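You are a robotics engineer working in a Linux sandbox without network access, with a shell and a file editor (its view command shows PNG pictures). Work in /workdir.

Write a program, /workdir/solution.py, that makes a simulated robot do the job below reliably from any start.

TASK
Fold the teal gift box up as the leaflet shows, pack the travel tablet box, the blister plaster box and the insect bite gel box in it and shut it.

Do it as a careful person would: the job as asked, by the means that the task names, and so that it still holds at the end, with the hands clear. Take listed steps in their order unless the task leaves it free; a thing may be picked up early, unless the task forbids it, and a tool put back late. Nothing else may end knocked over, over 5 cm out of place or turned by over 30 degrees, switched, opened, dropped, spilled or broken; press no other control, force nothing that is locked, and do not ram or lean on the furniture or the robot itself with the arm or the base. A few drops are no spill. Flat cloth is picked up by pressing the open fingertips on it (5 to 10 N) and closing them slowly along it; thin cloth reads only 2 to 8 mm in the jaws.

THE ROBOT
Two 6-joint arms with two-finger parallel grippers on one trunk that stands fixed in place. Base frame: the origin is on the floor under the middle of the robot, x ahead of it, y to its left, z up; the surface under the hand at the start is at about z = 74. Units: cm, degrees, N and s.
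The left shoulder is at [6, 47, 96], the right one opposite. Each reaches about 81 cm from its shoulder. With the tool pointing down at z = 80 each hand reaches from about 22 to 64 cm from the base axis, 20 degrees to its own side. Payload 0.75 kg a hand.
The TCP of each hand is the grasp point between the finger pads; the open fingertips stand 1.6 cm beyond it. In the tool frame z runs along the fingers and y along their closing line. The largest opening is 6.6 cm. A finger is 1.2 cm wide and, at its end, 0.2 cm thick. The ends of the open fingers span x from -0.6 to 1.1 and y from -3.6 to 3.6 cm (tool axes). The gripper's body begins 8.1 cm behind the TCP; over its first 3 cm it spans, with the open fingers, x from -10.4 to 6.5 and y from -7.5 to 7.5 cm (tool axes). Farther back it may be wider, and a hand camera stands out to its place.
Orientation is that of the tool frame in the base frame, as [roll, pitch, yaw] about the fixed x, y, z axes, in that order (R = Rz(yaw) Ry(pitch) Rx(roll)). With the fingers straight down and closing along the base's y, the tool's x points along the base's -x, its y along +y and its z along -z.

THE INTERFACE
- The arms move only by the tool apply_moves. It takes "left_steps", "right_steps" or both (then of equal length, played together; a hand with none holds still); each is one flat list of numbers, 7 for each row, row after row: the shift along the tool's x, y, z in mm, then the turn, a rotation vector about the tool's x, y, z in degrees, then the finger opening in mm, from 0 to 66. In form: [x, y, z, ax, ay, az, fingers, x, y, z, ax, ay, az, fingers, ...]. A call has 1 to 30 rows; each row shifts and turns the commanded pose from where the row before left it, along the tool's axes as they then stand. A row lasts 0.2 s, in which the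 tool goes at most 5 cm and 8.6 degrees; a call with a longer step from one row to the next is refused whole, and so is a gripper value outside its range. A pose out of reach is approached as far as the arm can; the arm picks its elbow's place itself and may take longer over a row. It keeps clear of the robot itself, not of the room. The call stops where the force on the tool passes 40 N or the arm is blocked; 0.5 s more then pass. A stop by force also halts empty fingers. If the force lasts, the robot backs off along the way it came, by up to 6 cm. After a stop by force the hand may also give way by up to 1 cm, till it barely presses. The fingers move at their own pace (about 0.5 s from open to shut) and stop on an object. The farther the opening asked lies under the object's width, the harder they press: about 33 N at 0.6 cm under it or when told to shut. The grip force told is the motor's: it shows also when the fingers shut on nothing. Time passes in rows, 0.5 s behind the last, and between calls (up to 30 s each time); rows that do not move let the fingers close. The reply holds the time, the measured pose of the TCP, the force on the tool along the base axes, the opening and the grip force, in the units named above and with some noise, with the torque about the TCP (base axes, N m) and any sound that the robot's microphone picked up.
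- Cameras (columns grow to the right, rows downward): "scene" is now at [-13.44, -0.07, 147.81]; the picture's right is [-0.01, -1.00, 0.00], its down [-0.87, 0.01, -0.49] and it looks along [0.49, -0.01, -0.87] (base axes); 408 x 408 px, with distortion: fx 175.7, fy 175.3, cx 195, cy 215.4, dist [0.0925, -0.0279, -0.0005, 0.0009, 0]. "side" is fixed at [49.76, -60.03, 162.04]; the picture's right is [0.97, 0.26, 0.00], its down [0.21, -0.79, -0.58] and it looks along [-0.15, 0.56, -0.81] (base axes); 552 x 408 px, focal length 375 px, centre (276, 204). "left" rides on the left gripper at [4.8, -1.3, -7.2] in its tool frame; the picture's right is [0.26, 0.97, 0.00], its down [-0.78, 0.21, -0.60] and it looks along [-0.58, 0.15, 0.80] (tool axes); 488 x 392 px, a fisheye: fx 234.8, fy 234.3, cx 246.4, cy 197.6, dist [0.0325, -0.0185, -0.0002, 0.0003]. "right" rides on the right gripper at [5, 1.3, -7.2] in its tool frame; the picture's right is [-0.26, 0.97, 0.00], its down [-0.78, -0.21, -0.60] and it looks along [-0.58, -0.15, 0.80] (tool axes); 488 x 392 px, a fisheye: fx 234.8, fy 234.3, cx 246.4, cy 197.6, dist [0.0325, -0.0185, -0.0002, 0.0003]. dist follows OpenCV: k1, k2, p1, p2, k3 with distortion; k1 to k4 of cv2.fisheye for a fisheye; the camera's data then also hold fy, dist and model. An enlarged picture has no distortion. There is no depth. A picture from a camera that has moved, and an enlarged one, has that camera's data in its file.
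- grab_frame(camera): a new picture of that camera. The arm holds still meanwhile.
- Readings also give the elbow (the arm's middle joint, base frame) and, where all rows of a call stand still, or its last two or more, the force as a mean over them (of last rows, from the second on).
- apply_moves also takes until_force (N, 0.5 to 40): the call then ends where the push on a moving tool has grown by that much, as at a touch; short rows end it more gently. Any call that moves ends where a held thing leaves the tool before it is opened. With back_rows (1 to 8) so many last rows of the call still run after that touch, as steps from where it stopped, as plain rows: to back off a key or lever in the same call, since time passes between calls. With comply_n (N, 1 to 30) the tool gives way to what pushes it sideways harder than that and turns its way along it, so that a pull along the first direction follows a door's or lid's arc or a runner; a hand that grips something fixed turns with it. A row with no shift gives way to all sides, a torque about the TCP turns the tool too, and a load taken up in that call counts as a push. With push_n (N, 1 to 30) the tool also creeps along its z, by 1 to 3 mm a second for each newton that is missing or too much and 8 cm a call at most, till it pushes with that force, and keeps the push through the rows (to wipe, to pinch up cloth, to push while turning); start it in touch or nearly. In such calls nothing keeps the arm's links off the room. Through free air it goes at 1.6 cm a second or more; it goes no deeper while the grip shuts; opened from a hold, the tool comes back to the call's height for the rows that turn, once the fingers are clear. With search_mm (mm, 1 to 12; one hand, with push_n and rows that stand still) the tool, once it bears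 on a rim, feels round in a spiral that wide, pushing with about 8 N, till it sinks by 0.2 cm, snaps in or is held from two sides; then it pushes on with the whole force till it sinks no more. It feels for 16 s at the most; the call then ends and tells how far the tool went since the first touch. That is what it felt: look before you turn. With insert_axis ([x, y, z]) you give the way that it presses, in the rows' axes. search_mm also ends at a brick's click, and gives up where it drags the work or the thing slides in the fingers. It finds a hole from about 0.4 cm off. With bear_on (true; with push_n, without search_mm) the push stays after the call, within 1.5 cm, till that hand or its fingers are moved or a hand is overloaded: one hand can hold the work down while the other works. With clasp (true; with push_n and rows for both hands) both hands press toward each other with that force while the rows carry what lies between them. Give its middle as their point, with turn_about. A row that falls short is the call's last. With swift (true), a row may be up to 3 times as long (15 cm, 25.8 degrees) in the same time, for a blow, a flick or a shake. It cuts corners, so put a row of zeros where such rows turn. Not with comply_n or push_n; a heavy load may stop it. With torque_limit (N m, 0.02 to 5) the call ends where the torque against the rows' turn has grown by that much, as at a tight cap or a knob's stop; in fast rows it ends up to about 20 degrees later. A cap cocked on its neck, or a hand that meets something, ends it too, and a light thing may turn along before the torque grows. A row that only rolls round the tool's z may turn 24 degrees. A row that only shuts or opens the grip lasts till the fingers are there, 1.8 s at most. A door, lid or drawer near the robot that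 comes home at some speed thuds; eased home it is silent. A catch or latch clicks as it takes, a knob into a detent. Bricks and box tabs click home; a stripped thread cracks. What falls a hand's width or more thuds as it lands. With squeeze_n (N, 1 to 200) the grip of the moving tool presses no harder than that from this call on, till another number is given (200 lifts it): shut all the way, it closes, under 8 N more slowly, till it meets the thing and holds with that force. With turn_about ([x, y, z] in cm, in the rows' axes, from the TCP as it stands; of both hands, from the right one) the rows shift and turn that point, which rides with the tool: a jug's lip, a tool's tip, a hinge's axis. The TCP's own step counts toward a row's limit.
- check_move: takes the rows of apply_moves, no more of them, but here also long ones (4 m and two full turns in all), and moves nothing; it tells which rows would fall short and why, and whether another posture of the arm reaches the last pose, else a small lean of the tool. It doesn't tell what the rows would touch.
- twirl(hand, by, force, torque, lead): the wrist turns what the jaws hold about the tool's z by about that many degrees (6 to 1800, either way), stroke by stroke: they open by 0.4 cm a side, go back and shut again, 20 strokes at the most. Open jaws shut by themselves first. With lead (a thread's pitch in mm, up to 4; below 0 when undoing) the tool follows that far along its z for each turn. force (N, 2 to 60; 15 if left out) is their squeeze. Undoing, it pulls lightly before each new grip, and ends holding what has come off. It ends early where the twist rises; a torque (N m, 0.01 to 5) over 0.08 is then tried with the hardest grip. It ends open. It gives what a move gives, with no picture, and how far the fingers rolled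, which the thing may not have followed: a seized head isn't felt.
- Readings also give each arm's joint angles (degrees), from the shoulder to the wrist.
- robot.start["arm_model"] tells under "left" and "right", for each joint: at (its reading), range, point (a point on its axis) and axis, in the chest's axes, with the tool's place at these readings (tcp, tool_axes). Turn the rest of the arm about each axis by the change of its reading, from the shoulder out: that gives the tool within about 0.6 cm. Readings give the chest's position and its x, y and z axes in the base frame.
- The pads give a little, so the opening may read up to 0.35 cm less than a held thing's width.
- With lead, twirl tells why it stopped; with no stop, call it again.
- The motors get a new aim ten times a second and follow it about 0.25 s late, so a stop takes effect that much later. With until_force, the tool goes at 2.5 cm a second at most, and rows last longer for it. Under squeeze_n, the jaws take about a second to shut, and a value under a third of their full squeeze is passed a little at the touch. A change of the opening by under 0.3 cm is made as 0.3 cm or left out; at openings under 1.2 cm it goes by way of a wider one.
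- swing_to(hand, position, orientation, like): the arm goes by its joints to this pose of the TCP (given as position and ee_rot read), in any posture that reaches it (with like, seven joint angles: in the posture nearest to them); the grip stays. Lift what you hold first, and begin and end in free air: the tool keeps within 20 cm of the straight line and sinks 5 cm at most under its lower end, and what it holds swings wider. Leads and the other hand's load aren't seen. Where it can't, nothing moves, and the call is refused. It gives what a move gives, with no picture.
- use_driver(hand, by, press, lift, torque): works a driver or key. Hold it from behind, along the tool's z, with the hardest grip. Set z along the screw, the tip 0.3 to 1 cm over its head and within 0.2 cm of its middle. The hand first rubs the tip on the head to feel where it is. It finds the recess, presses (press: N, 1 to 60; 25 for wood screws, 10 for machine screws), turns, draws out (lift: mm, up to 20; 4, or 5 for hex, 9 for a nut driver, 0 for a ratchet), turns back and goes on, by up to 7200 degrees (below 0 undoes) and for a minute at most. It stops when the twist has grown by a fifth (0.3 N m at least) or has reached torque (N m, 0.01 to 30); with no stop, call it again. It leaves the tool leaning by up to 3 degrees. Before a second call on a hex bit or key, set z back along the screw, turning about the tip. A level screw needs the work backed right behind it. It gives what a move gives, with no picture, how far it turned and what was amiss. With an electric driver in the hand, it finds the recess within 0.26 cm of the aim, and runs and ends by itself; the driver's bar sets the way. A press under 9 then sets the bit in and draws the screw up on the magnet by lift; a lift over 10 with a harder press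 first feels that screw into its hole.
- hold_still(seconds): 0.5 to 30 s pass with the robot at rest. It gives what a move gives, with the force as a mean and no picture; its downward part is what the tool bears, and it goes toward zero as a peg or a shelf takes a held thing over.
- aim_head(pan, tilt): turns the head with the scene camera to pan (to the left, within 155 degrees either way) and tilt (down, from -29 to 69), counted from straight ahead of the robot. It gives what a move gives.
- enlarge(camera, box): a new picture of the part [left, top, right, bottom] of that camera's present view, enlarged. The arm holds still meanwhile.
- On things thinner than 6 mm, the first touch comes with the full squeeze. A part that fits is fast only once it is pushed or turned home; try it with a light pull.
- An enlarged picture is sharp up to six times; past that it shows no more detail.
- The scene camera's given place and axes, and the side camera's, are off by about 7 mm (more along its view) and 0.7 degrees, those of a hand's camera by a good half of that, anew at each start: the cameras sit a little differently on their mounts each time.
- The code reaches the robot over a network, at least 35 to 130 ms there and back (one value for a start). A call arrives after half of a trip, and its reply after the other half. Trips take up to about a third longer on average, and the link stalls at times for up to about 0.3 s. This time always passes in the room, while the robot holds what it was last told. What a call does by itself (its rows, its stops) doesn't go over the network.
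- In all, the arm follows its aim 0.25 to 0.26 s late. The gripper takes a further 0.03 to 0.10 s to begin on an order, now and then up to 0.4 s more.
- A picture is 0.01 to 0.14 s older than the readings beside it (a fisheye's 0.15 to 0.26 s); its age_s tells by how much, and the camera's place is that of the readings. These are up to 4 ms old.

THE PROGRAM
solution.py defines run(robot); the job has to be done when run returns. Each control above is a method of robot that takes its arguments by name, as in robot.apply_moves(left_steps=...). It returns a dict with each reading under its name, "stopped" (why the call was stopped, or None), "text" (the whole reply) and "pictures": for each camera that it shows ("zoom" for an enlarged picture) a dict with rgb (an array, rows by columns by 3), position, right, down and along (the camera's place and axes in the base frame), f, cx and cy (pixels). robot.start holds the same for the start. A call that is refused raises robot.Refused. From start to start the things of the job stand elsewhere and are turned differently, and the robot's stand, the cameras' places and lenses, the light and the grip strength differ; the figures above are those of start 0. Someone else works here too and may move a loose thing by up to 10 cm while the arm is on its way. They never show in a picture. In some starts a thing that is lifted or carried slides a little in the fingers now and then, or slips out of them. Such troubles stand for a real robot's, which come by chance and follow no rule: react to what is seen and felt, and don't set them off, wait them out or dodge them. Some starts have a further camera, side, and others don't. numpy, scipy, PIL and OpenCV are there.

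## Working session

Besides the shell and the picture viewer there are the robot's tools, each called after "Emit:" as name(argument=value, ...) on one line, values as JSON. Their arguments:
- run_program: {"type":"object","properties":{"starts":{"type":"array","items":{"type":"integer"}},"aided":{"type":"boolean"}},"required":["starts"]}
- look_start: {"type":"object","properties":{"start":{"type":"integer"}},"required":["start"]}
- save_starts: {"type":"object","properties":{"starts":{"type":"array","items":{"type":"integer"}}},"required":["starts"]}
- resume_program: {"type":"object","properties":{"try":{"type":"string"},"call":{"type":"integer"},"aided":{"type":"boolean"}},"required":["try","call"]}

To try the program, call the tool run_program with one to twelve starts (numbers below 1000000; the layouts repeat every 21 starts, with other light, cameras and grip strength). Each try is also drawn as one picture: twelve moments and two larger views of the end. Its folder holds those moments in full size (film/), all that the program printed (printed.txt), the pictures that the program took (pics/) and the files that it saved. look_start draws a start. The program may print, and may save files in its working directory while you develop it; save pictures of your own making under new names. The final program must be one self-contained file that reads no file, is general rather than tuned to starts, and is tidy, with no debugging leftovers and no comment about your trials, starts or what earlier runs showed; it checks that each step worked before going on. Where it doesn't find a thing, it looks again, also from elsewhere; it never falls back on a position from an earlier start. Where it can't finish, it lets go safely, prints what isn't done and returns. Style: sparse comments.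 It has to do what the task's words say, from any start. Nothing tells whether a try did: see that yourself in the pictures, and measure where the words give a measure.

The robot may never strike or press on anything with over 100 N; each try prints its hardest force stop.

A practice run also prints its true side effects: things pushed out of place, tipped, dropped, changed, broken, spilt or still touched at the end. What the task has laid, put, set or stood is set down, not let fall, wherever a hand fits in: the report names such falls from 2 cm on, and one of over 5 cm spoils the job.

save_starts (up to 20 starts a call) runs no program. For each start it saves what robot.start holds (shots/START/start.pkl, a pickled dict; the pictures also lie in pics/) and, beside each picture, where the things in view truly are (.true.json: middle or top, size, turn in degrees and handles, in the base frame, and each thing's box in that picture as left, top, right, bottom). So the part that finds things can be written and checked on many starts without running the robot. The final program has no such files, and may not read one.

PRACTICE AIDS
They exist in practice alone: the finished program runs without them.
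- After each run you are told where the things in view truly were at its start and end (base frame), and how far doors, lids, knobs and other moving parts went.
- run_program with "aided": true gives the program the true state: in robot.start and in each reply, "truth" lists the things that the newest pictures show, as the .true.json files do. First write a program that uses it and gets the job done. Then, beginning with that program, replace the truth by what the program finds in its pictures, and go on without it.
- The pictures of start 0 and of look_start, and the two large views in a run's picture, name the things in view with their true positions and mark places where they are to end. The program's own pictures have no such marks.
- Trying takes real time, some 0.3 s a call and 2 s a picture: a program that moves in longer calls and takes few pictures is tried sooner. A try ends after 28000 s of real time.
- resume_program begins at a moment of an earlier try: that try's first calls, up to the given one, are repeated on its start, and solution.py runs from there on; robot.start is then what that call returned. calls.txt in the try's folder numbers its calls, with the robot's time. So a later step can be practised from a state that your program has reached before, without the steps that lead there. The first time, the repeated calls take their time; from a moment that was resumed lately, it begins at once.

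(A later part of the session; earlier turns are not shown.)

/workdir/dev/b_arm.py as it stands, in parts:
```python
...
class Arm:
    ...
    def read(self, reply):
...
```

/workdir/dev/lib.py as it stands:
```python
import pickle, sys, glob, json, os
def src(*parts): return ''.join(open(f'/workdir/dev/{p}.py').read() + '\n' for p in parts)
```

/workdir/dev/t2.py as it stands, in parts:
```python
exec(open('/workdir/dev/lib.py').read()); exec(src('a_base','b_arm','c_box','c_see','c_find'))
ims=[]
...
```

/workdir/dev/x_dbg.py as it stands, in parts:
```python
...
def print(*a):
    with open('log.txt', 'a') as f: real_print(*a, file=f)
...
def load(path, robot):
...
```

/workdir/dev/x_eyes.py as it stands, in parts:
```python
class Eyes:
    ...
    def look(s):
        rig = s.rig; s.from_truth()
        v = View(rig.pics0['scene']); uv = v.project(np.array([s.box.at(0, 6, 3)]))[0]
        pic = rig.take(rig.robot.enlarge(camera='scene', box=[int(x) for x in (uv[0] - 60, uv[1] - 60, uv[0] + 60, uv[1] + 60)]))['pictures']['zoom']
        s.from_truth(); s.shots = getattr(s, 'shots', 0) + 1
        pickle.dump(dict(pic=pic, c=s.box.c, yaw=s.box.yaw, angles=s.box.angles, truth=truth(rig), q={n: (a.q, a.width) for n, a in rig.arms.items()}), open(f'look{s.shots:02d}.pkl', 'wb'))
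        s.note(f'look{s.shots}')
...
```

Emit:
run_program(starts=[0,4,10,11], aided=true)

```text
start 0: the program ran to its end; ended at 653 s after 319 calls; force stops 4, the hardest at 40 N; side effects: travel box is still touched; picture: runs/057_start0/film.png
truly, at the start (base frame, cm): teal gift box middle [38.7, 1.0, 74.1], turned 152.0 degrees; travel tablet box middle [56.6, 23.7, 74.9], turned -24.0 degrees; teal gift box inside top [38.7, 0.9, 74.3], turned 152.0 degrees; blister plaster box middle [52.3, 39.0, 74.8], turned 78.0 degrees; insect bite gel box middle [39.5, -39.9, 75.0], turned -15.0 degrees; teal gift box back wall middle [34.1, -7.9, 74.1], turned to -0.0 degrees (shut 90.0, open 0.0); teal gift box lid middle [29.6, -16.3, 74.1], turned to -0.0 degrees (shut 90.0, open 0.0); teal gift box left back ear middle [43.9, -13.0, 74.1], turned to 0.0 degrees (shut 90.0, open 0.0); teal gift box right front ear middle [33.7, 15.2, 74.1], turned to -0.0 degrees (shut 90.0, open 0.0); teal gift box right back ear middle [24.3, -2.7, 74.1], turned to 0.0 degrees (shut 90.0, open 0.0); teal gift box left lid wing middle [38.3, -21.3, 74.1], turned to 0.0 degrees (shut 90.0, open 0.0); teal gift box right lid wing middle [20.6, -11.9, 74.1], turned to 0.0 degrees (shut 90.0, open 0.0); teal gift box left side middle [48.5, -4.1, 74.1], turned to 0.0 degrees (shut 90.0, open 0.0); teal gift box inner wall middle [46.0, 14.8, 74.1], turned to -0.0 degrees (shut 90.0, open 0.0); teal gift box right side middle [28.9, 6.2, 74.1], turned to 0.0 degrees (shut 90.0, open 0.0); teal gift box wall top middle [44.7, 12.4, 74.1], turned to -0.0 degrees (shut 90.0, open 0.0)
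truly, at the end (base frame, cm): teal gift box middle [42.3, 2.6, 74.1], turned 174.0 degrees; travel tablet box middle [59.7, 30.1, 74.9], turned 0.0 degrees; teal gift box inside top [42.3, 2.4, 74.3], turned 174.0 degrees; blister plaster box middle [52.3, 39.0, 74.8], turned 78.0 degrees; insect bite gel box middle [33.5, -40.9, 75.0], turned -2.0 degrees; teal gift box back wall middle [41.2, -7.5, 74.2], turned to 0.0 degrees (shut 90.0, open 0.0); teal gift box left back ear middle [47.6, -5.5, 76.8], turned to 88.0 degrees (shut 90.0, open 0.0); teal gift box right back ear middle [35.4, -4.1, 76.8], turned to 88.5 degrees (shut 90.0, open 0.0); teal gift box left side middle [51.1, 1.6, 76.6], turned to 85.4 degrees (shut 90.0, open 0.0); teal gift box right side middle [33.5, 3.5, 76.6], turned to 84.9 degrees (shut 90.0, open 0.0); teal gift box left front ear middle [49.0, 9.0, 76.8], turned to 93.3 degrees (shut 90.0, open 0.0); teal gift box right front ear middle [37.2, 10.5, 76.8], turned to 90.5 degrees (shut 90.0, open 0.0); teal gift box lid middle [40.1, -17.0, 74.2], turned to -0.0 degrees (shut 90.0, open 0.0); teal gift box front wall middle [43.5, 12.6, 74.1], turned to -0.0 degrees (shut 90.0, open 0.0); teal gift box wall top middle [43.8, 15.3, 74.2], turned to 0.5 degrees (shut 90.0, open 0.0); teal gift box left lid wing middle [50.1, -18.4, 74.2], turned to 0.0 degrees (shut 90.0, open 0.0)
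truly, parts that move: teal gift box back wall turns from 90 (shut) to 0 (open) degrees: -0 at the start, -0 to -0 on the way, 0 at the end; teal gift box lid turns from 90 (shut) to 0 (open) degrees: -0 at the start, -0 to -0 on the way, -0 at the end; teal gift box left back ear turns from 90 (shut) to 0 (open) degrees: 0 at the start, -28.9 to 164.3 on the way, 88 at the end; teal gift box right front ear turns from 90 (shut) to 0 (open) degrees: -0 at the start, -38.2 to 171.9 on the way, 90.5 at the end; teal gift box right back ear turns from 90 (shut) to 0 (open) degrees: 0 at the start, -38.2 to 165.7 on the way, 88.5 at the end; teal gift box left lid wing turns from 90 (shut) to 0 (open) degrees: 0 at the start, 0 to 0 on the way, 0 at the end; teal gift box right lid wing turns from 90 (shut) to 0 (open) degrees: 0 at the start, 0 to 0 on the way, 0 at the end; teal gift box left side turns from 90 (shut) to 0 (open) degrees: 0 at the start, 0 to 147.3 on the way, 85.4 at the end
fold_front <run_path>.Failed: rolling the front wall into its slots
{'lw': 0, 'FL': 0, 'rfe': 90, 'LID': 0, 'IW': 70, 'lbe': 88, 'WT': 0, 'FW': 0, 'BW': 0, 'rw': 0, 'RS': 85, 'lfe': 93, 'LS': 85, 'rbe': 88} calls 319

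start 4: the program ran to its end; ended at 649 s after 317 calls; force stops 2, the hardest at 40 N; side effects: travel box is still touched; travel box front is still touched; travel box roll is still touched; travel box inner is still touched; picture: runs/057_start4/film.png
truly, at the start (base frame, cm): teal gift box middle [48.9, 2.4, 74.1], turned 177.0 degrees; travel tablet box middle [44.0, 29.1, 74.9], turned 67.0 degrees; teal gift box inside top [48.9, 2.3, 74.3], turned 177.0 degrees; blister plaster box middle [67.9, 20.1, 74.8], turned 62.0 degrees; insect bite gel box middle [49.2, -40.9, 75.0], turned -48.0 degrees; teal gift box right lid wing middle [38.0, -17.0, 74.1], turned to 0.0 degrees (shut 90.0, open 0.0); teal gift box right back ear middle [37.5, -7.1, 74.1], turned to 0.0 degrees (shut 90.0, open 0.0); teal gift box lid middle [48.0, -17.2, 74.1], turned to 0.0 degrees (shut 90.0, open 0.0); teal gift box back wall middle [48.5, -7.6, 74.1], turned to -0.0 degrees (shut 90.0, open 0.0); teal gift box right side middle [37.9, 3.0, 74.1], turned to 0.0 degrees (shut 90.0, open 0.0); teal gift box right front ear middle [38.4, 13.2, 74.1], turned to -0.0 degrees (shut 90.0, open 0.0); teal gift box lid flap middle [47.6, -26.3, 74.1], turned to 0.0 degrees (shut 90.0, open 0.0); teal gift box left lid wing middle [58.1, -17.9, 74.1], turned to 0.0 degrees (shut 90.0, open 0.0); teal gift box left back ear middle [59.5, -8.1, 74.1], turned to 0.0 degrees (shut 90.0, open 0.0); teal gift box front wall middle [49.4, 12.5, 74.1], turned to -0.0 degrees (shut 90.0, open 0.0); teal gift box wall top middle [49.5, 15.2, 74.1], turned to -0.0 degrees (shut 90.0, open 0.0)
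truly, at the end (base frame, cm): teal gift box middle [44.8, 4.1, 77.0], turned 176.0 degrees; travel tablet box middle [43.8, 31.9, 74.9], turned 180.0 degrees; teal gift box inside top [44.7, 3.8, 77.0], turned 176.0 degrees; blister plaster box middle [57.7, 32.0, 74.8], turned 0.0 degrees; insect bite gel box middle [49.9, -46.0, 75.0], turned -1.0 degrees; teal gift box front wall middle [45.3, 11.8, 82.1], turned to 54.0 degrees (shut 90.0, open 0.0); teal gift box inner wall middle [45.2, 10.1, 84.5], turned to 104.0 degrees (shut 90.0, open 0.0); teal gift box wall top middle [45.4, 12.3, 84.8], turned to 16.0 degrees (shut 90.0, open 0.0); teal gift box back wall middle [44.0, -5.4, 74.1], turned to 21.7 degrees (shut 90.0, open 0.0); teal gift box left front ear middle [50.9, 9.6, 81.9], turned to 88.2 degrees (shut 90.0, open 0.0); teal gift box right front ear middle [39.4, 10.5, 82.0], turned to 86.6 degrees (shut 90.0, open 0.0); teal gift box left back ear middle [50.1, -4.0, 76.5], turned to 90.0 degrees (shut 90.0, open 0.0); teal gift box right back ear middle [38.2, -3.2, 76.5], turned to 88.3 degrees (shut 90.0, open 0.0); teal gift box left side middle [53.3, 2.5, 79.2], turned to 90.0 degrees (shut 90.0, open 0.0); teal gift box right side middle [36.0, 3.8, 79.2], turned to 88.7 degrees (shut 90.0, open 0.0); teal gift box lid middle [43.3, -15.0, 74.2], turned to 0.1 degrees (shut 90.0, open 0.0)
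truly, parts that move: teal gift box right lid wing turns from 90 (shut) to 0 (open) degrees: 0 at the start, 0 to 0.1 on the way, 0 at the end; teal gift box right back ear turns from 90 (shut) to 0 (open) degrees: 0 at the start, -38.4 to 165.7 on the way, 88.3 at the end; teal gift box lid turns from 90 (shut) to 0 (open) degrees: 0 at the start, -0.1 to 0.1 on the way, 0.1 at the end; teal gift box back wall turns from 90 (shut) to 0 (open) degrees: -0 at the start, -0 to 21.7 on the way, 21.7 at the end; teal gift box right side turns from 90 (shut) to 0 (open) degrees: 0 at the start, 0 to 149.2 on the way, 88.7 at the end; teal gift box right front ear turns from 90 (shut) to 0 (open) degrees: -0 at the start, -38.4 to 172 on the way, 86.6 at the end; teal gift box lid flap turns from 90 (shut) to 0 (open) degrees: 0 at the start, 0 to 0 on the way, 0 at the end; teal gift box left lid wing turns from 90 (shut) to 0 (open) degrees: 0 at the start, 0 to 0 on the way, 0 at the end
fold_front <run_path>.Stopped: stopped in row 8 (left hand): the force on the tool passed its limit at 40 N (the readings are from after the stop); the commanded pose is now the measured one
{'FL': 0, 'rw': 0, 'LID': 0, 'IW': 105, 'rfe': 97, 'WT': 17, 'FW': 72, 'rbe': 88, 'lw': 0, 'BW': 0, 'RS': 92, 'lfe': 97, 'LS': 92, 'lbe': 90} calls 317

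start 10: the program ran to its end; ended at 7 s after 6 calls; force stops 0; side effects: none; picture: runs/057_start10/film.png
truly, at the start (base frame, cm): teal gift box middle [48.0, -17.0, 74.1], turned -4.0 degrees; travel tablet box middle [30.6, 6.5, 74.9], turned -72.0 degrees; teal gift box inside top [48.0, -16.9, 74.3], turned -4.0 degrees; blister plaster box middle [54.8, 25.5, 74.8], turned -36.0 degrees; insect bite gel box middle [42.1, -48.4, 75.0], turned -82.0 degrees; teal gift box inner wall middle [47.0, -32.5, 74.1], turned to 0.0 degrees (shut 90.0, open 0.0); teal gift box wall top middle [47.2, -29.8, 74.1], turned to -0.0 degrees (shut 90.0, open 0.0); teal gift box front wall middle [47.3, -27.1, 74.1], turned to -0.0 degrees (shut 90.0, open 0.0); teal gift box left front ear middle [36.3, -26.5, 74.1], turned to -0.0 degrees (shut 90.0, open 0.0); teal gift box right front ear middle [58.4, -28.0, 74.1], turned to -0.0 degrees (shut 90.0, open 0.0); teal gift box left side middle [37.0, -16.3, 74.1], turned to 0.0 degrees (shut 90.0, open 0.0); teal gift box right side middle [59.1, -17.8, 74.1], turned to 0.0 degrees (shut 90.0, open 0.0); teal gift box left lid wing middle [39.3, 3.5, 74.1], turned to 0.0 degrees (shut 90.0, open 0.0); teal gift box left back ear middle [37.7, -6.3, 74.1], turned to 0.0 degrees (shut 90.0, open 0.0); teal gift box back wall middle [48.7, -7.0, 74.1], turned to -0.0 degrees (shut 90.0, open 0.0); teal gift box lid middle [49.3, 2.5, 74.1], turned to 0.0 degrees (shut 90.0, open 0.0)
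truly, at the end (base frame, cm): teal gift box middle [48.0, -17.0, 74.1], turned -4.0 degrees; travel tablet box middle [30.6, 6.5, 74.9], turned -72.0 degrees; teal gift box inside top [48.0, -16.9, 74.3], turned -4.0 degrees; blister plaster box middle [54.8, 25.5, 74.8], turned -36.0 degrees; insect bite gel box middle [42.1, -48.4, 75.0], turned -82.0 degrees; teal gift box lid middle [49.3, 2.5, 74.1], turned to 0.0 degrees (shut 90.0, open 0.0); teal gift box back wall middle [48.7, -7.0, 74.1], turned to -0.0 degrees (shut 90.0, open 0.0); teal gift box left lid wing middle [39.3, 3.5, 74.1], turned to 0.0 degrees (shut 90.0, open 0.0); teal gift box left back ear middle [37.7, -6.3, 74.1], turned to 0.0 degrees (shut 90.0, open 0.0); teal gift box left front ear middle [36.3, -26.5, 74.1], turned to -0.0 degrees (shut 90.0, open 0.0); teal gift box inner wall middle [47.0, -32.5, 74.1], turned to 0.0 degrees (shut 90.0, open 0.0); teal gift box wall top middle [47.2, -29.8, 74.1], turned to -0.0 degrees (shut 90.0, open 0.0); teal gift box lid flap middle [49.9, 11.6, 74.1], turned to 0.0 degrees (shut 90.0, open 0.0); teal gift box front wall middle [47.3, -27.1, 74.1], turned to -0.0 degrees (shut 90.0, open 0.0); teal gift box right lid wing middle [59.4, 2.2, 74.1], turned to 0.0 degrees (shut 90.0, open 0.0); teal gift box right back ear middle [59.7, -7.8, 74.1], turned to 0.0 degrees (shut 90.0, open 0.0)
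truly, parts that move: teal gift box inner wall turns from 90 (shut) to 0 (open) degrees: 0 at the start, 0 to 0 on the way, 0 at the end; teal gift box wall top turns from 90 (shut) to 0 (open) degrees: -0 at the start, -0 to -0 on the way, -0 at the end; teal gift box front wall turns from 90 (shut) to 0 (open) degrees: -0 at the start, -0 to -0 on the way, -0 at the end; teal gift box left front ear turns from 90 (shut) to 0 (open) degrees: -0 at the start, -0 to -0 on the way, -0 at the end; teal gift box right front ear turns from 90 (shut) to 0 (open) degrees: -0 at the start, -0 to -0 on the way, -0 at the end; teal gift box left side turns from 90 (shut) to 0 (open) degrees: 0 at the start, 0 to 0 on the way, 0 at the end; teal gift box right side turns from 90 (shut) to 0 (open) degrees: 0 at the start, 0 to 0 on the way, 0 at the end; teal gift box left lid wing turns from 90 (shut) to 0 (open) degrees: 0 at the start, 0 to 0 on the way, 0 at the end
setup <run_path>.Failed: a pose is out of reach of the left arm
{'lfe': 0, 'IW': 0, 'WT': 0, 'FW': 0, 'LS': 0, 'rfe': 0, 'FL': 0, 'lbe': 0, 'RS': 0, 'BW': 0, 'lw': 0} calls 6

start 11: the program ran to its end; ended at 872 s after 404 calls; force stops 3, the hardest at 40 N; side effects: travel box lid is still touched; picture: runs/057_start11/film.png
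truly, at the start (base frame, cm): teal gift box middle [44.7, 2.2, 74.1], turned 150.0 degrees; travel tablet box middle [41.5, 29.5, 74.9], turned -120.0 degrees; teal gift box inside top [44.6, 2.1, 74.3], turned 150.0 degrees; blister plaster box middle [56.2, 25.4, 74.8], turned 54.0 degrees; insect bite gel box middle [48.9, -33.2, 75.0], turned 56.0 degrees; teal gift box right front ear middle [40.2, 16.6, 74.1], turned to -0.0 degrees (shut 90.0, open 0.0); teal gift box right side middle [35.1, 7.7, 74.1], turned to 0.0 degrees (shut 90.0, open 0.0); teal gift box right lid wing middle [26.0, -10.1, 74.1], turned to 0.0 degrees (shut 90.0, open 0.0); teal gift box right back ear middle [30.1, -1.0, 74.1], turned to 0.0 degrees (shut 90.0, open 0.0); teal gift box lid middle [34.9, -14.8, 74.1], turned to -0.0 degrees (shut 90.0, open 0.0); teal gift box back wall middle [39.7, -6.5, 74.1], turned to -0.0 degrees (shut 90.0, open 0.0); teal gift box front wall middle [49.7, 11.0, 74.1], turned to -0.0 degrees (shut 90.0, open 0.0); teal gift box lid flap middle [30.4, -22.7, 74.1], turned to 0.0 degrees (shut 90.0, open 0.0); teal gift box wall top middle [51.0, 13.3, 74.1], turned to -0.0 degrees (shut 90.0, open 0.0); teal gift box inner wall middle [52.4, 15.7, 74.1], turned to -0.0 degrees (shut 90.0, open 0.0); teal gift box left lid wing middle [43.4, -20.1, 74.1], turned to 0.0 degrees (shut 90.0, open 0.0)
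truly, at the end (base frame, cm): teal gift box middle [43.9, 2.2, 75.0], turned 163.0 degrees; travel tablet box middle [41.9, 32.0, 74.9], turned -179.0 degrees; teal gift box inside top [43.8, 2.0, 75.1], turned 163.0 degrees; blister plaster box middle [57.7, 30.1, 74.8], turned 0.0 degrees; insect bite gel box middle [48.2, -44.0, 75.0], turned -1.0 degrees; teal gift box back wall middle [40.9, -7.4, 74.2], turned to 5.6 degrees (shut 90.0, open 0.0); teal gift box left back ear middle [47.4, -6.8, 76.6], turned to 89.2 degrees (shut 90.0, open 0.0); teal gift box lid middle [38.1, -16.5, 74.1], turned to 0.4 degrees (shut 90.0, open 0.0); teal gift box right back ear middle [35.9, -3.2, 76.7], turned to 90.4 degrees (shut 90.0, open 0.0); teal gift box left lid wing middle [45.7, -19.2, 76.0], turned to 94.3 degrees (shut 90.0, open 0.0); teal gift box right lid wing middle [28.4, -13.8, 74.4], turned to 6.7 degrees (shut 90.0, open 0.0); teal gift box left side middle [52.1, -0.6, 77.4], turned to 89.2 degrees (shut 90.0, open 0.0); teal gift box right side middle [35.5, 4.5, 77.4], turned to 88.7 degrees (shut 90.0, open 0.0); teal gift box lid flap middle [35.4, -25.1, 74.8], turned to 18.9 degrees (shut 90.0, open 0.0); teal gift box inner wall middle [45.9, 8.6, 78.3], turned to 98.4 degrees (shut 90.0, open 0.0); teal gift box wall top middle [45.9, 8.7, 80.6], turned to 80.6 degrees (shut 90.0, open 0.0)
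truly, parts that move: teal gift box right front ear turns from 90 (shut) to 0 (open) degrees: -0 at the start, -38.1 to 171.1 on the way, 89.6 at the end; teal gift box right side turns from 90 (shut) to 0 (open) degrees: 0 at the start, 0 to 149.7 on the way, 88.7 at the end; teal gift box right lid wing turns from 90 (shut) to 0 (open) degrees: 0 at the start, 0 to 25.8 on the way, 6.7 at the end; teal gift box right back ear turns from 90 (shut) to 0 (open) degrees: 0 at the start, -38.2 to 169.7 on the way, 90.4 at the end; teal gift box lid turns from 90 (shut) to 0 (open) degrees: -0 at the start, -0 to 2.8 on the way, 0.4 at the end; teal gift box back wall turns from 90 (shut) to 0 (open) degrees: -0 at the start, -0 to 70.8 on the way, 5.6 at the end; teal gift box front wall turns from 90 (shut) to 0 (open) degrees: -0 at the start, -0 to 90.5 on the way, 89.5 at the end; teal gift box lid flap turns from 90 (shut) to 0 (open) degrees: 0 at the start, 0 to 39.3 on the way, 18.9 at the end
fold_lid <run_path>.Failed: a pose is out of reach of the right arm
{'FL': 19, 'lw': 94, 'rfe': 90, 'LID': 0, 'IW': 98, 'WT': 81, 'lbe': 89, 'rw': 7, 'RS': 89, 'FW': 90, 'BW': 6, 'lfe': 90, 'LS': 89, 'rbe': 90} calls 404
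```

```bash
cd /workdir; cut -c1-150 runs/057_start0/log.txt | grep -v "^look.*box\[-\?0.0 -\?0.0 -\?0.0\]$" | head -150
```

```text
== setup
edge 23.5
[-0.12 -0.38  0.24  1.36 -1.19 -1.97 -0.14  0.22 -0.12  0.12 -0.22 -0.07 -0.07  0.05  0.31 -0.06 -0.4   0.12  0.21 -0.33] [0.29 0.19 0.11 0.3  0.32 0.
[-0.89  0.11  0.02  2.48 -0.52  0.29 -0.17 -0.02  0.25  0.05  0.07  0.01  0.01 -0.06 -0.28 -0.3  -0.37 -0.19  0.23  0.52] [0.09 0.23 0.06 0.31 0.12 0.
CHECKPOINT setup call 31
== make_room
picked w=3.91 g=8.5  box[0.0 0.0 0.0] F=[-6  2  6] e=[-0.23 -0.03  0.25]
put       box[0.0 0.0 -0.0] F=[-6  3 10] e=[ 0.03 -0.01  0.21]
picked w=2.92 g=9.4  box[0.0 0.0 0.0] F=[4 3 1] e=[ 0.02  0.05 -0.01]
put       box[0.0 0.0 0.0] F=[-6 -2  4] e=[-0.01 -0.03  0.02]
CHECKPOINT make_room call 96
== centre_blank
CHECKPOINT centre_blank call 114
== fold_sides
touch     box[0.0 0.0 0.0] (-1.14,0.51)(5.36,0.14) w=6.37 g=0 F=[-1 -2  6]
press     box[0.0 0.0 0.0] (-1.10,0.49)(5.40,0.17) w=6.37 g=0 F=[-9 -4 13]
prised    box[0.5 0.2 -2.5] (0.07,0.33)(3.59,2.10) w=3.8 g=0 F=[17  5  2]
touch     box[0.0 0.0 0.0] (-1.17,0.54)(5.26,0.17) w=6.3 g=0 F=[-6 -3  8]
press     box[0.0 0.0 0.0] (-1.19,0.50)(5.27,0.16) w=6.33 g=0 F=[-10  -6  16]
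prised   LS=29 box[0.5 0.2 -3.0] (0.21,0.55)(4.17,2.55) w=4.3 g=11 F=[19  3  4]
pushed   LS=138 lbe=-7 lfe=-7 box[0.9 0.3 -5.3] (-7.41,1.80)(-1.24,1.67) w=6.05 g=2 F=[12  1 18]
pushed   LS=139 lbe=-8 lfe=-8 box[0.9 0.2 -5.3] (-7.47,1.80)(-1.31,1.66) w=6.05 g=2 F=[11  2 19]
pushed   LS=144 lbe=-21 lfe=-21 box[0.0 0.0 -0.0] (-8.31,2.17)(-2.12,2.05) w=6.05 g=2 F=[ 7 -2 23]
pushed   LS=147 lbe=-29 lfe=-29 box[0.0 0.0 -0.0] (-8.46,2.11)(-2.29,2.00) w=6.03 g=1 F=[ 5 -2 24]
touch     box[-0.0 -0.0 0.1] (-1.34,0.55)(5.39,0.13) w=6.6 g=0 F=[-3 -7 11]
press     box[-0.0 -0.0 0.1] (-1.33,0.52)(5.38,0.12) w=6.58 g=0 F=[ 4  4 20]
prised   RS=30 box[-0.1 -0.0 0.7] (0.07,0.51)(4.09,2.57) w=4.37 g=10 F=[-16  -7  13]
pushed   RS=10 box[-1.1 -0.4 3.4] (-8.07,0.67)(-1.94,0.38) w=6.0 g=1 F=[-12 -13  15]
pushed    box[-1.1 -0.4 3.4] (-8.03,0.64)(-1.88,0.36) w=6.03 g=2 F=[-16 -17  17]
pushed   RS=146 rbe=-24 rfe=-25 box[-0.8 -0.2 1.8] (-8.46,2.20)(-2.27,1.84) w=6.07 g=4 F=[-20 -19  29]
STOP stopped in row 13 (right hand): the force on the tool passed its limit at 40 N (the readings are from after the stop); the commanded pose is now 
STOP stopped in row 19 (right hand): the force on the tool passed its limit at 40 N (the readings are from after the stop); the commanded pose is now 
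CHECKPOINT fold_sides call 201
== fold_ears
ear      LS=70 lbe=164 box[0.0 0.0 -0.1] F=[-17 -10   2] e=[ 0.12  0.03 -0.02]
ear      RS=75 rbe=166 box[0.0 0.0 0.1] F=[12 11 -6] e=[-0.2   0.11 -0.14]
CHECKPOINT ears1 call 222
ear      LS=66 lfe=172 box[-0.0 -0.1 -0.2] F=[-22  16   3] e=[0.16 0.06 0.21]
ear      RS=69 rfe=172 box[0.0 -0.0 0.1] F=[ 12 -10  -7] e=[-0.11 -0.07 -0.09]
CHECKPOINT ears-1 call 256
CHECKPOINT fold_ears call 256
== fold_front
nudge    LS=92 lfe=90 box[0.1 -0.1 0.7] (-4.36,2.72)(0.18,3.34) w=4.44 g=1 F=[ 17 -10  -6]
nudge    LS=85 RS=92 box[0.1 -0.1 0.7] (-4.36,3.02)(0.21,3.71) w=4.49 g=3 F=[-17  13   5]
touch    RS=86 box[0.1 -0.1 0.7] (-1.54,0.40)(4.89,0.02) w=6.3 g=0 F=[ 8 -7 12]
press     box[0.1 -0.1 0.7] (-1.53,0.38)(4.90,0.02) w=6.3 g=0 F=[ 7 -6 23]
STOP stopped in row 30 (left hand): the force on the tool passed its limit at 40 N (the readings are from after the stop); the commanded pose is now t
touch    IW=12 box[0.0 0.0 0.0] (-1.56,0.40)(4.91,0.01) w=6.35 g=1 F=[-5  3 13]
press     box[0.0 0.0 0.0] (-1.51,0.38)(4.95,-0.00) w=6.33 g=0 F=[-1 -1 23]
STOP stopped in row 30 (left hand): the force on the tool passed its limit at 40 N (the readings are from after the stop); the commanded pose is now t
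touch    IW=21 box[0.0 0.0 0.0] (-1.68,0.43)(5.03,0.01) w=6.58 g=1 F=[ 3 -2 19]
press     box[0.0 0.0 0.0] (-1.64,0.47)(5.04,0.04) w=6.55 g=1 F=[ 0  0 26]
prised   IW=68 WT=5 box[0.0 0.0 0.0] (-0.65,0.57)(2.53,3.01) w=3.86 g=6 F=[-14  23  14]
touch    IW=32 box[0.0 -0.0 -0.0] (-1.69,0.45)(5.02,0.03) w=6.58 g=0 F=[-5  3 15]
press     box[0.0 -0.0 -0.1] (-1.66,0.43)(5.04,-0.00) w=6.58 g=0 F=[ 9 -7 27]
prised   IW=70 WT=11 box[0.0 -0.0 -0.1] (-0.76,0.33)(2.27,2.66) w=3.68 g=0 F=[-14  24  11]
Traceback (most recent call last):
  File "solution.py", line 704, in run_from
    print('==', name); getattr(job, name)(); job.mark(name)
                       ~~~~~~~~~~~~~~~~~~^^
  File "solution.py", line 1287, in fold_front
    self.until(lambda: self.angle('inner') + self.angle('top') > 170, fold, 'rolling the front wall into its slots')
    ~~~~~~~~~~^^^^^^^^^^^^^^^^^^^^^^^^^^^^^^^^^^^^^^^^^^^^^^^^^^^^^^^^^^^^^^^^^^^^^^^^^^^^^^^^^^^^^^^^^^^^^^^^^^^^^^
  File "solution.py", line 1189, in until
    raise Failed(what)
<run_path>.Failed: rolling the front wall into its slots
```

```bash
cd /workdir && cat > lg.sh <<'EOF'
#!/bin/sh
# lg.sh run from [to]
sed -n "/== $2/,/== ${3:-XXXX}/p" /workdir/runs/$1*/log.txt | sed -e 's/ box\[-\?0.[01] -\?0.[01] -\?0.[0-3]\]//' -e 's/stopped in row/row/' -e 's/the force on the tool passed.*/40N/' | grep -v '^ *[~^]\|^CHECK\|^Trace\|^look[0-9]* *$\|^    ' | cut -c1-170
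EOF
chmod +x lg.sh; ./lg.sh 057_start0 fold_front | grep -v File; echo; ./lg.sh 057_start4 fold_sides | grep -v File
```

```text
== fold_front
nudge    LS=92 lfe=90 box[0.1 -0.1 0.7] (-4.36,2.72)(0.18,3.34) w=4.44 g=1 F=[ 17 -10  -6]
nudge    LS=85 RS=92 box[0.1 -0.1 0.7] (-4.36,3.02)(0.21,3.71) w=4.49 g=3 F=[-17  13   5]
touch    RS=86 box[0.1 -0.1 0.7] (-1.54,0.40)(4.89,0.02) w=6.3 g=0 F=[ 8 -7 12]
press     box[0.1 -0.1 0.7] (-1.53,0.38)(4.90,0.02) w=6.3 g=0 F=[ 7 -6 23]
STOP row 30 (left hand): 40N
look27   WT=-0 lfe=93
touch    IW=12 (-1.56,0.40)(4.91,0.01) w=6.35 g=1 F=[-5  3 13]
press     (-1.51,0.38)(4.95,-0.00) w=6.33 g=0 F=[-1 -1 23]
STOP row 30 (left hand): 40N
look28   WT=-0
touch    IW=21 (-1.68,0.43)(5.03,0.01) w=6.58 g=1 F=[ 3 -2 19]
press     (-1.64,0.47)(5.04,0.04) w=6.55 g=1 F=[ 0  0 26]
prised   IW=68 WT=5 (-0.65,0.57)(2.53,3.01) w=3.86 g=6 F=[-14  23  14]
look29   WT=1
touch    IW=32 (-1.69,0.45)(5.02,0.03) w=6.58 g=0 F=[-5  3 15]
press     (-1.66,0.43)(5.04,-0.00) w=6.58 g=0 F=[ 9 -7 27]
prised   IW=70 WT=11 (-0.76,0.33)(2.27,2.66) w=3.68 g=0 F=[-14  24  11]
look30   RS=85 WT=0 rfe=90
<run_path>.Failed: rolling the front wall into its slots


== fold_sides
touch     (-1.06,0.46)(5.57,0.12) w=6.5 g=0 F=[ 0 -1  6]
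press     (-0.98,0.34)(5.57,0.04) w=6.42 g=0 F=[-13  -8  14]
prised   LS=8 box[0.6 0.1 -3.1] (0.07,0.36)(3.62,2.21) w=3.87 g=0 F=[14  3  2]
pushed   LS=144 lbe=-20 lfe=-20 box[0.2 0.1 -1.7] (-8.29,2.17)(-2.25,2.06) w=5.9 g=0 F=[ 6 -1 24]
pushed   LS=147 lbe=-28 lfe=-28 box[0.2 0.1 -1.7] (-8.37,2.12)(-2.36,1.95) w=5.87 g=0 F=[ 5 -2 25]
look14   LS=82 lbe=-11 lfe=-11
pushed   LS=150 lbe=-38 lfe=-38 (-8.58,2.01)(-2.55,1.87) w=5.89 g=0 F=[ 7 -1 24]
pushed   LS=159 lbe=-67 lfe=-71 (-9.03,1.73)(-3.04,1.53) w=5.86 g=0 F=[ 6  0 23]
look15   LS=89 lbe=-32 lfe=-34
touch     (-1.39,0.42)(5.24,0.00) w=6.5 g=0 F=[-4 -6  7]
press     (-1.36,0.34)(5.23,-0.09) w=6.46 g=0 F=[ 4  1 19]
prised   RS=32 box[-0.2 -0.1 0.8] (0.04,0.39)(4.14,2.47) w=4.46 g=10 F=[-17  -7  12]
pushed   RS=142 rbe=-14 rfe=-14 box[-1.3 -0.5 3.6] (-7.90,1.89)(-1.60,1.56) w=6.18 g=2 F=[-16 -14  25]
pushed   RS=143 rbe=-18 rfe=-18 box[-1.4 -0.5 3.8] (-7.85,1.84)(-1.57,1.49) w=6.16 g=2 F=[-15 -14  26]
look16   RS=79 rbe=-6 rfe=-6
STOP row 19 (right hand): 40N
look17   RS=85 rbe=-16 rfe=-16
== fold_ears
ear      LS=82 lbe=170 F=[-19 -10   2] e=[ 0.22  0.06 -0.11]
look18   lbe=90
ear      RS=74 rbe=166 F=[13  8 -6] e=[-0.17  0.09  0.02]
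look19   rbe=89
ear      LS=71 lfe=164 F=[-20  14   2] e=[ 0.16 -0.06  0.18]
look23   lfe=88
ear      RS=67 rfe=172 F=[ 12 -10  -7] e=[-0.12 -0.11 -0.17]
look24   RS=68 rfe=92
== fold_front
nudge    LS=92 box[0.1 -0.1 0.7] (-4.40,2.50)(0.31,3.16) w=4.61 g=2 F=[ 21 -13  -8]
nudge    LS=90 RS=92 rfe=92 box[0.1 -0.1 0.9] (-4.70,2.89)(0.05,3.56) w=4.66 g=3 F=[-16  11   6]
touch    RS=85 box[0.1 -0.1 0.8] (-1.59,0.35)(5.05,-0.04) w=6.51 g=0 F=[1 0 5]
press     box[0.1 -0.1 0.9] (-1.55,0.31)(5.04,-0.07) w=6.46 g=0 F=[ 5 -5 18]
prised   IW=29 LS=91 WT=13 lfe=83 (0.21,0.72)(3.37,3.27) w=3.92 g=5 F=[-18  30  13]
look25   LS=90 WT=-0 lfe=84
touch    IW=9 (-1.51,0.37)(5.05,-0.03) w=6.43 g=0 F=[2 0 6]
press     (-1.48,0.34)(5.03,-0.05) w=6.38 g=0 F=[ 7 -6 17]
prised   IW=42 WT=10 box[-0.1 0.1 -0.9] (0.00,0.55)(3.29,3.14) w=4.05 g=7 F=[-19  29  13]
edge     FW=21 IW=41 WT=13 box[-0.1 0.1 -0.8] F=[-2  6  0] e=[-0.19 -0.35 -0.02]
raised   FW=91 IW=80 LS=87 WT=22 lfe=90 box[-0.1 0.1 -0.8] F=[-9  6  9] e=[-0.07 -0.4  -0.18]
tuck     IW=126 RS=86 WT=20 rfe=90 box[-0.1 0.1 -0.8] (-2.85,2.03)(0.17,2.14) w=2.88 g=2 F=[-14  15   8]
lift     IW=126 WT=33 box[-0.1 0.1 -0.8] (-1.93,1.97)(0.11,2.03) w=1.9 g=21 F=[ 9 -9  0]
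lift     IW=124 RS=87 WT=51 box[-0.1 0.1 -0.8] (-1.08,1.99)(0.07,1.93) w=1.01 g=21 F=[ 8 -8 -2]
lift     IW=122 WT=56 box[-0.1 0.1 -0.8] (-1.01,1.96)(0.10,1.81) w=0.98 g=21 F=[ 17 -16  -3]
seat     IW=119 WT=60 box[-0.1 0.0 -0.7] (-0.87,1.85)(0.10,1.84) w=0.83 g=17 F=[-12  12   7]
seat      box[-0.1 0.0 -0.7] (-0.85,1.71)(0.18,1.82) w=0.9 g=19 F=[-10  13  13]
look26   FW=52 IW=72 RS=85 WT=32 lfe=88 rfe=89
edge      F=[ 1 -1 -9] e=[-0.35  0.17  0.08]
raised   FW=50 IW=75 F=[-12   6   6] e=[ 0.38 -0.57 -0.91]
tuck     FW=78 IW=103 WT=9 box[-0.1 0.0 -0.7] (-3.20,1.72)(0.98,1.90) w=4.05 g=20 F=[-17  17   9]
lift     FW=75 WT=12 rfe=88 box[-0.1 0.0 -0.7] (-2.97,1.65)(1.20,1.80) w=4.03 g=21 F=[ 15 -15   1]
lift     FW=70 box[-0.1 -0.0 -0.6] (-2.87,1.92)(1.30,1.69) w=4.03 g=21 F=[ 16 -15   0]
lift     FW=65 IW=104 RS=86 box[-0.0 -0.0 -0.5] (-2.60,2.12)(1.53,1.56) w=4.03 g=20 F=[ 15 -15   0]
seat     FW=67 IW=105 LS=90 RS=90 WT=16 lfe=90 rfe=89 box[-0.1 -0.0 -0.7] (-2.43,1.60)(1.73,1.55) w=4.02 g=20 F=[-13  14   7]
seat     FW=72 LS=92 RS=92 lfe=97 rfe=97 box[-0.1 -0.0 -0.7] (-2.49,1.24)(1.64,1.70) w=4.02 g=20 F=[-15  15  13]
<run_path>.Stopped: row 8 (left hand): 40N
```

```bash
cd /workdir && ./lg.sh 057_start11 fold_sides | grep -v File; sed -n '/== fold_front/,/== fold_back/p' runs/051_start2/printed.txt | cut -c1-150
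```

```text
== fold_sides
touch     (-1.30,0.56)(5.25,0.15) w=6.42 g=0 F=[-9 -5  7]
press     (-1.26,0.55)(5.31,0.16) w=6.44 g=0 F=[-12  -7  15]
prised    box[0.6 0.1 -2.9] (0.08,0.40)(3.74,2.18) w=3.93 g=0 F=[12 -1  6]
touch     (-1.08,0.51)(5.38,0.17) w=6.33 g=0 F=[-4 -4  9]
press     (-1.13,0.46)(5.42,0.15) w=6.42 g=0 F=[ 6  2 22]
prised   LS=29 box[0.4 0.1 -3.1] (0.27,0.46)(4.30,2.53) w=4.39 g=8 F=[19  0  2]
pushed   LS=142 lbe=-14 lfe=-14 box[0.6 0.2 -4.4] (-7.91,2.12)(-1.79,1.98) w=6.0 g=1 F=[ 8  1 21]
pushed   LS=143 lbe=-17 lfe=-17 box[0.6 0.2 -4.4] (-7.90,1.99)(-1.78,1.85) w=6.0 g=1 F=[ 9  1 21]
look13   LS=80 lbe=-5 lfe=-5
pushed   LS=146 lbe=-24 lfe=-24 (-8.30,2.18)(-2.16,2.03) w=6.0 g=1 F=[ 8 -4 23]
pushed   LS=149 lbe=-34 lfe=-34 (-8.63,2.23)(-2.50,2.09) w=5.99 g=0 F=[ 6 -2 24]
look14   LS=86 lbe=-19 lfe=-19
touch     (-1.31,0.38)(5.37,-0.02) w=6.55 g=0 F=[-2 -5  9]
press     (-1.29,0.35)(5.42,-0.06) w=6.59 g=1 F=[-3 -5 18]
prised   RS=31 (-0.03,0.49)(4.01,2.55) w=4.39 g=10 F=[-13  -4  15]
pushed   RS=11 box[-0.9 -0.3 2.5] (-8.18,0.57)(-2.00,0.33) w=6.04 g=1 F=[-11 -13  15]
pushed    box[-0.9 -0.3 2.5] (-8.05,0.60)(-1.90,0.36) w=6.02 g=1 F=[-6 -7 14]
STOP row 19 (right hand): 40N
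look16   RS=78 rbe=-7 rfe=-7
STOP row 19 (right hand): 40N
look17   RS=83 rbe=-13 rfe=-13
STOP row 19 (right hand): 40N
look18   RS=86 rbe=-17 rfe=-17
== fold_ears
ear      LS=76 lbe=167 F=[-15 -10   3] e=[-0.   -0.01 -0.  ]
look19   lbe=90
ear      RS=75 rbe=170 F=[10  7 -7] e=[ 0.02  0.18 -0.18]
look20   rbe=91
ear      LS=71 lfe=171 F=[-19  13   3] e=[ 0.09 -0.02 -0.07]
look24   lfe=92
ear      RS=69 rfe=171 F=[ 12 -10  -7] e=[-0.15  0.02  0.14]
look25   rfe=92
== fold_front
nudge    LS=92 lfe=88 box[0.2 -0.1 0.7] (-4.26,2.61)(0.28,3.24) w=4.45 g=1 F=[13 -8 -7]
nudge    LS=87 RS=92 box[0.2 -0.1 0.7] (-4.47,2.94)(0.12,3.60) w=4.5 g=3 F=[-13  11   6]
touch    RS=87 box[0.2 -0.1 0.7] (-1.46,0.33)(5.00,-0.03) w=6.33 g=1 F=[ 2 -1 13]
press     box[0.2 -0.1 0.7] (-1.63,0.33)(5.00,-0.05) w=6.5 g=0 F=[ 4 -4 19]
prised   IW=32 WT=10 lfe=87 (0.06,0.56)(3.35,3.26) w=4.12 g=11 F=[-11  23  15]
edge     FW=22 IW=36 WT=15 lfe=88 box[-0.0 -0.0 -0.5] F=[-1  4 -2] e=[-0.34 -0.44  0.07]
raised   FW=90 IW=37 WT=56 lfe=92 box[-0.0 -0.0 -0.5] F=[-5  4 10] e=[ 0.13 -0.32 -0.08]
tuck     FW=90 IW=52 LS=90 RS=90 WT=98 lfe=91 rfe=91 box[-0.0 -0.0 -0.5] (-2.68,1.81)(0.18,1.92) w=2.72 g=3 F=[-12  14   8]
lift     FW=89 IW=70 LS=90 RS=90 WT=91 lfe=90 rfe=90 box[-0.1 0.0 -0.7] (-1.97,1.86)(0.11,1.91) w=1.94 g=23 F=[ 15 -13  -2]
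lift     IW=97 WT=74 box[-0.1 0.0 -0.7] (-1.39,1.99)(0.06,1.92) w=1.31 g=21 F=[ 13 -14  -3]
lift     FW=90 IW=110 WT=70 box[-0.1 0.0 -0.6] (-1.04,1.98)(0.06,1.83) w=0.97 g=26 F=[ 16 -17  -4]
seat     IW=101 WT=80 (-0.91,1.86)(0.07,1.85) w=0.84 g=27 F=[-11  10   8]
seat     FW=90 IW=100 WT=81 (-0.90,1.75)(0.12,1.86) w=0.89 g=27 F=[-9 11 14] heard: click, click
look26   FW=90 IW=98
== fold_back
touch     (-2.09,0.50)(4.59,0.10) w=6.55 g=1 F=[-1 -1 11]
press     (-1.95,0.46)(4.64,0.08) w=6.46 g=0 F=[ 3  4 18]
prised   FL=39 (0.03,0.53)(2.99,2.73) w=3.55 g=10 F=[-14 -27  14]
look29   FL=15
pinched  FL=21 F=[-13 -11  18] e=[-0.04  0.43  0.15]
lifted   BW=71 FL=17 F=[ -9 -27  -7] e=[-0.18  0.29  0.02]
lowered  BW=24 FL=39 F=[9 8 1] e=[0.04 0.07 0.29]
look30   BW=26 FL=19
== fold_lid
laid      F=[-2  0 26] e=[0.54 0.7  0.03]
over     BW=3 tilt 3 F=[-13  16   6] e=[-0.26 -0.03  0.34]
lidheld   tilt 3 F=[-1  2 11] e=[-0.08 -0.15 -0.16]
look31    tilt 3
touch     tilt 3 (-1.94,0.56)(4.74,0.16) w=6.55 g=0 F=[-6 -4 10]
press     tilt 3 (-1.90,0.50)(4.75,0.13) w=6.52 g=0 F=[ 0  1 20]
prised   BW=4 lw=26 box[-0.5 0.3 -3.5] tilt 4 (0.16,0.49)(3.70,1.94) w=3.69 g=10 F=[20  0  0]
pushed   lw=7 box[-0.5 0.3 -3.5] tilt 4 (-6.34,0.68)(-2.41,0.43) w=3.8 g=0 F=[-10  -8  24]
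look32    tilt 4
pushed   BW=5 LID=1 lw=16 box[-1.3 0.3 -7.2] tilt 7 (-5.76,0.72)(-1.86,0.47) w=3.8 g=0 F=[-9 -7 23]
look33    tilt 7
pushed   LID=0 lw=172 box[-0.1 0.0 -0.9] tilt 6 (-6.73,1.01)(-2.63,0.81) w=3.97 g=0 F=[-6 -7 24]
look34   lw=94 tilt 6
touch     tilt 6 (-2.10,0.39)(4.61,-0.02) w=6.59 g=0 F=[-3 -5  6]
press     tilt 6 (-2.11,0.39)(4.61,-0.01) w=6.59 g=0 F=[ 2  5 10]
prised   rw=26 box[0.3 -0.3 2.9] tilt 6 (0.12,0.55)(3.50,1.94) w=3.51 g=6 F=[-15  -6   8]
look35   rw=7 tilt 6
<run_path>.Failed: a pose is out of reach of the right arm

== fold_front
nudge    LS=92 box[0.0 -0.0 0.3] (-4.50,3.01)(0.27,3.70) w=4.68 g=3 F=[ 22 -14  -8]
nudge    LS=89 RS=92 rfe=91 box[0.1 -0.1 0.3] (-4.63,2.82)(0.08,3.53) w=4.63 g=2 F=[-15  12   4]
touch    RS=85 box[0.1 -0.1 0.2] (-1.47,0.36)(5.15,0.03) w=6.48 g=3 F=[-6 11 11]
press     box[0.1 -0.1 0.2] (-1.35,0.34)(5.14,0.03) w=6.36 g=0 F=[ 7 -6 20]
prised   IW=32 WT=10 box[0.1 -0.1 0.2] (-0.61,0.32)(3.39,3.22) w=4.8 g=11 F=[-11  22  24]
edge     FW=23 IW=34 WT=19 box[0.1 -0.1 0.3] F=[-2  6 -2] e=[-0.1  -0.34  0.08]
raised   FW=91 IW=34 RS=86 WT=69 lfe=90 rfe=96 box[0.1 -0.1 0.3] F=[-10   8  10] e=[ 0.11 -0.45 -0.43]
tuck     IW=53 LS=90 RS=90 WT=98 rfe=91 box[0.1 -0.1 0.3] (-2.74,1.53)(0.23,1.68) w=2.83 g=1 F=[-11  14   6]
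lift     IW=78 LS=89 RS=89 WT=84 rfe=90 box[0.1 -0.1 0.1] (-1.92,1.60)(0.16,1.68) w=1.94 g=29 F=[ 7 -9 -3]
lift     IW=108 LS=88 WT=72 box[0.0 -0.1 -0.1] (-0.84,1.68)(0.14,1.64) w=0.84 g=24 F=[ 10 -11  -2]
lift     IW=109 WT=71 box[0.0 -0.1 -0.1] (-0.93,1.73)(0.16,1.59) w=0.96 g=27 F=[ 14 -14  -3]
seat     IW=100 WT=80 box[0.0 -0.1 0.1] (-0.83,1.58)(0.15,1.58) w=0.84 g=24 F=[-9 11  7] heard: click, click
seat     FW=90 IW=99 WT=81 box[0.0 -0.1 0.1] (-0.85,1.48)(0.19,1.60) w=0.91 g=26 F=[-7 10 17]
STOP stopped in row 2 (left hand): the force on the tool passed its limit at 40 N (the readings are from after the stop); the commanded pose is now th
look22    box[0.0 0.0 0.0]
CHECKPOINT fold_front call 252
== fold_back
```

```bash
cd /workdir
cat > dev/t3.py <<'EOF'
exec(open('/workdir/dev/lib.py').read()); import cv2, numpy as np
ims=[]
for f in sys.argv[1:]:
    r,n=f.split(':'); d=pickle.load(open(glob.glob(f'/workdir/runs/{r}*/look{int(n):02d}.pkl')[0],'rb'))
    im=d['pic']['rgb'][...,::-1].astype(np.uint8).copy(); cv2.putText(im,f,(4,16),0,0.55,(0,0,255),2); ims.append(im)
print(ims[0].shape, {k:v for k,v in d['pic'].items() if k!='rgb'})
ims+=[ims[0]*0]*(-len(ims)%3)
cv2.imwrite('v/l.png',np.vstack([np.hstack(ims[i:i+3]) for i in range(0,len(ims),3)]))
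EOF
python3 dev/t3.py 057_start11:14 057_start11:25 057_start11:26 057_start11:30 057_start11:34 057_start4:26 053:38 053:44 056:48
```

```text
(408, 408, 3) {'position': array([-13.02,  -0.99, 148.98]), 'right': array([-0.1282, -0.9917,  0.    ]), 'down': array([-0.8063,  0.1042, -0.5823]), 'along': array([ 0.5775, -0.0747, -0.813 ]), 'f': 576.0, 'cx': 247.4, 'cy': 225.1, 'age_s': 0.024}
```

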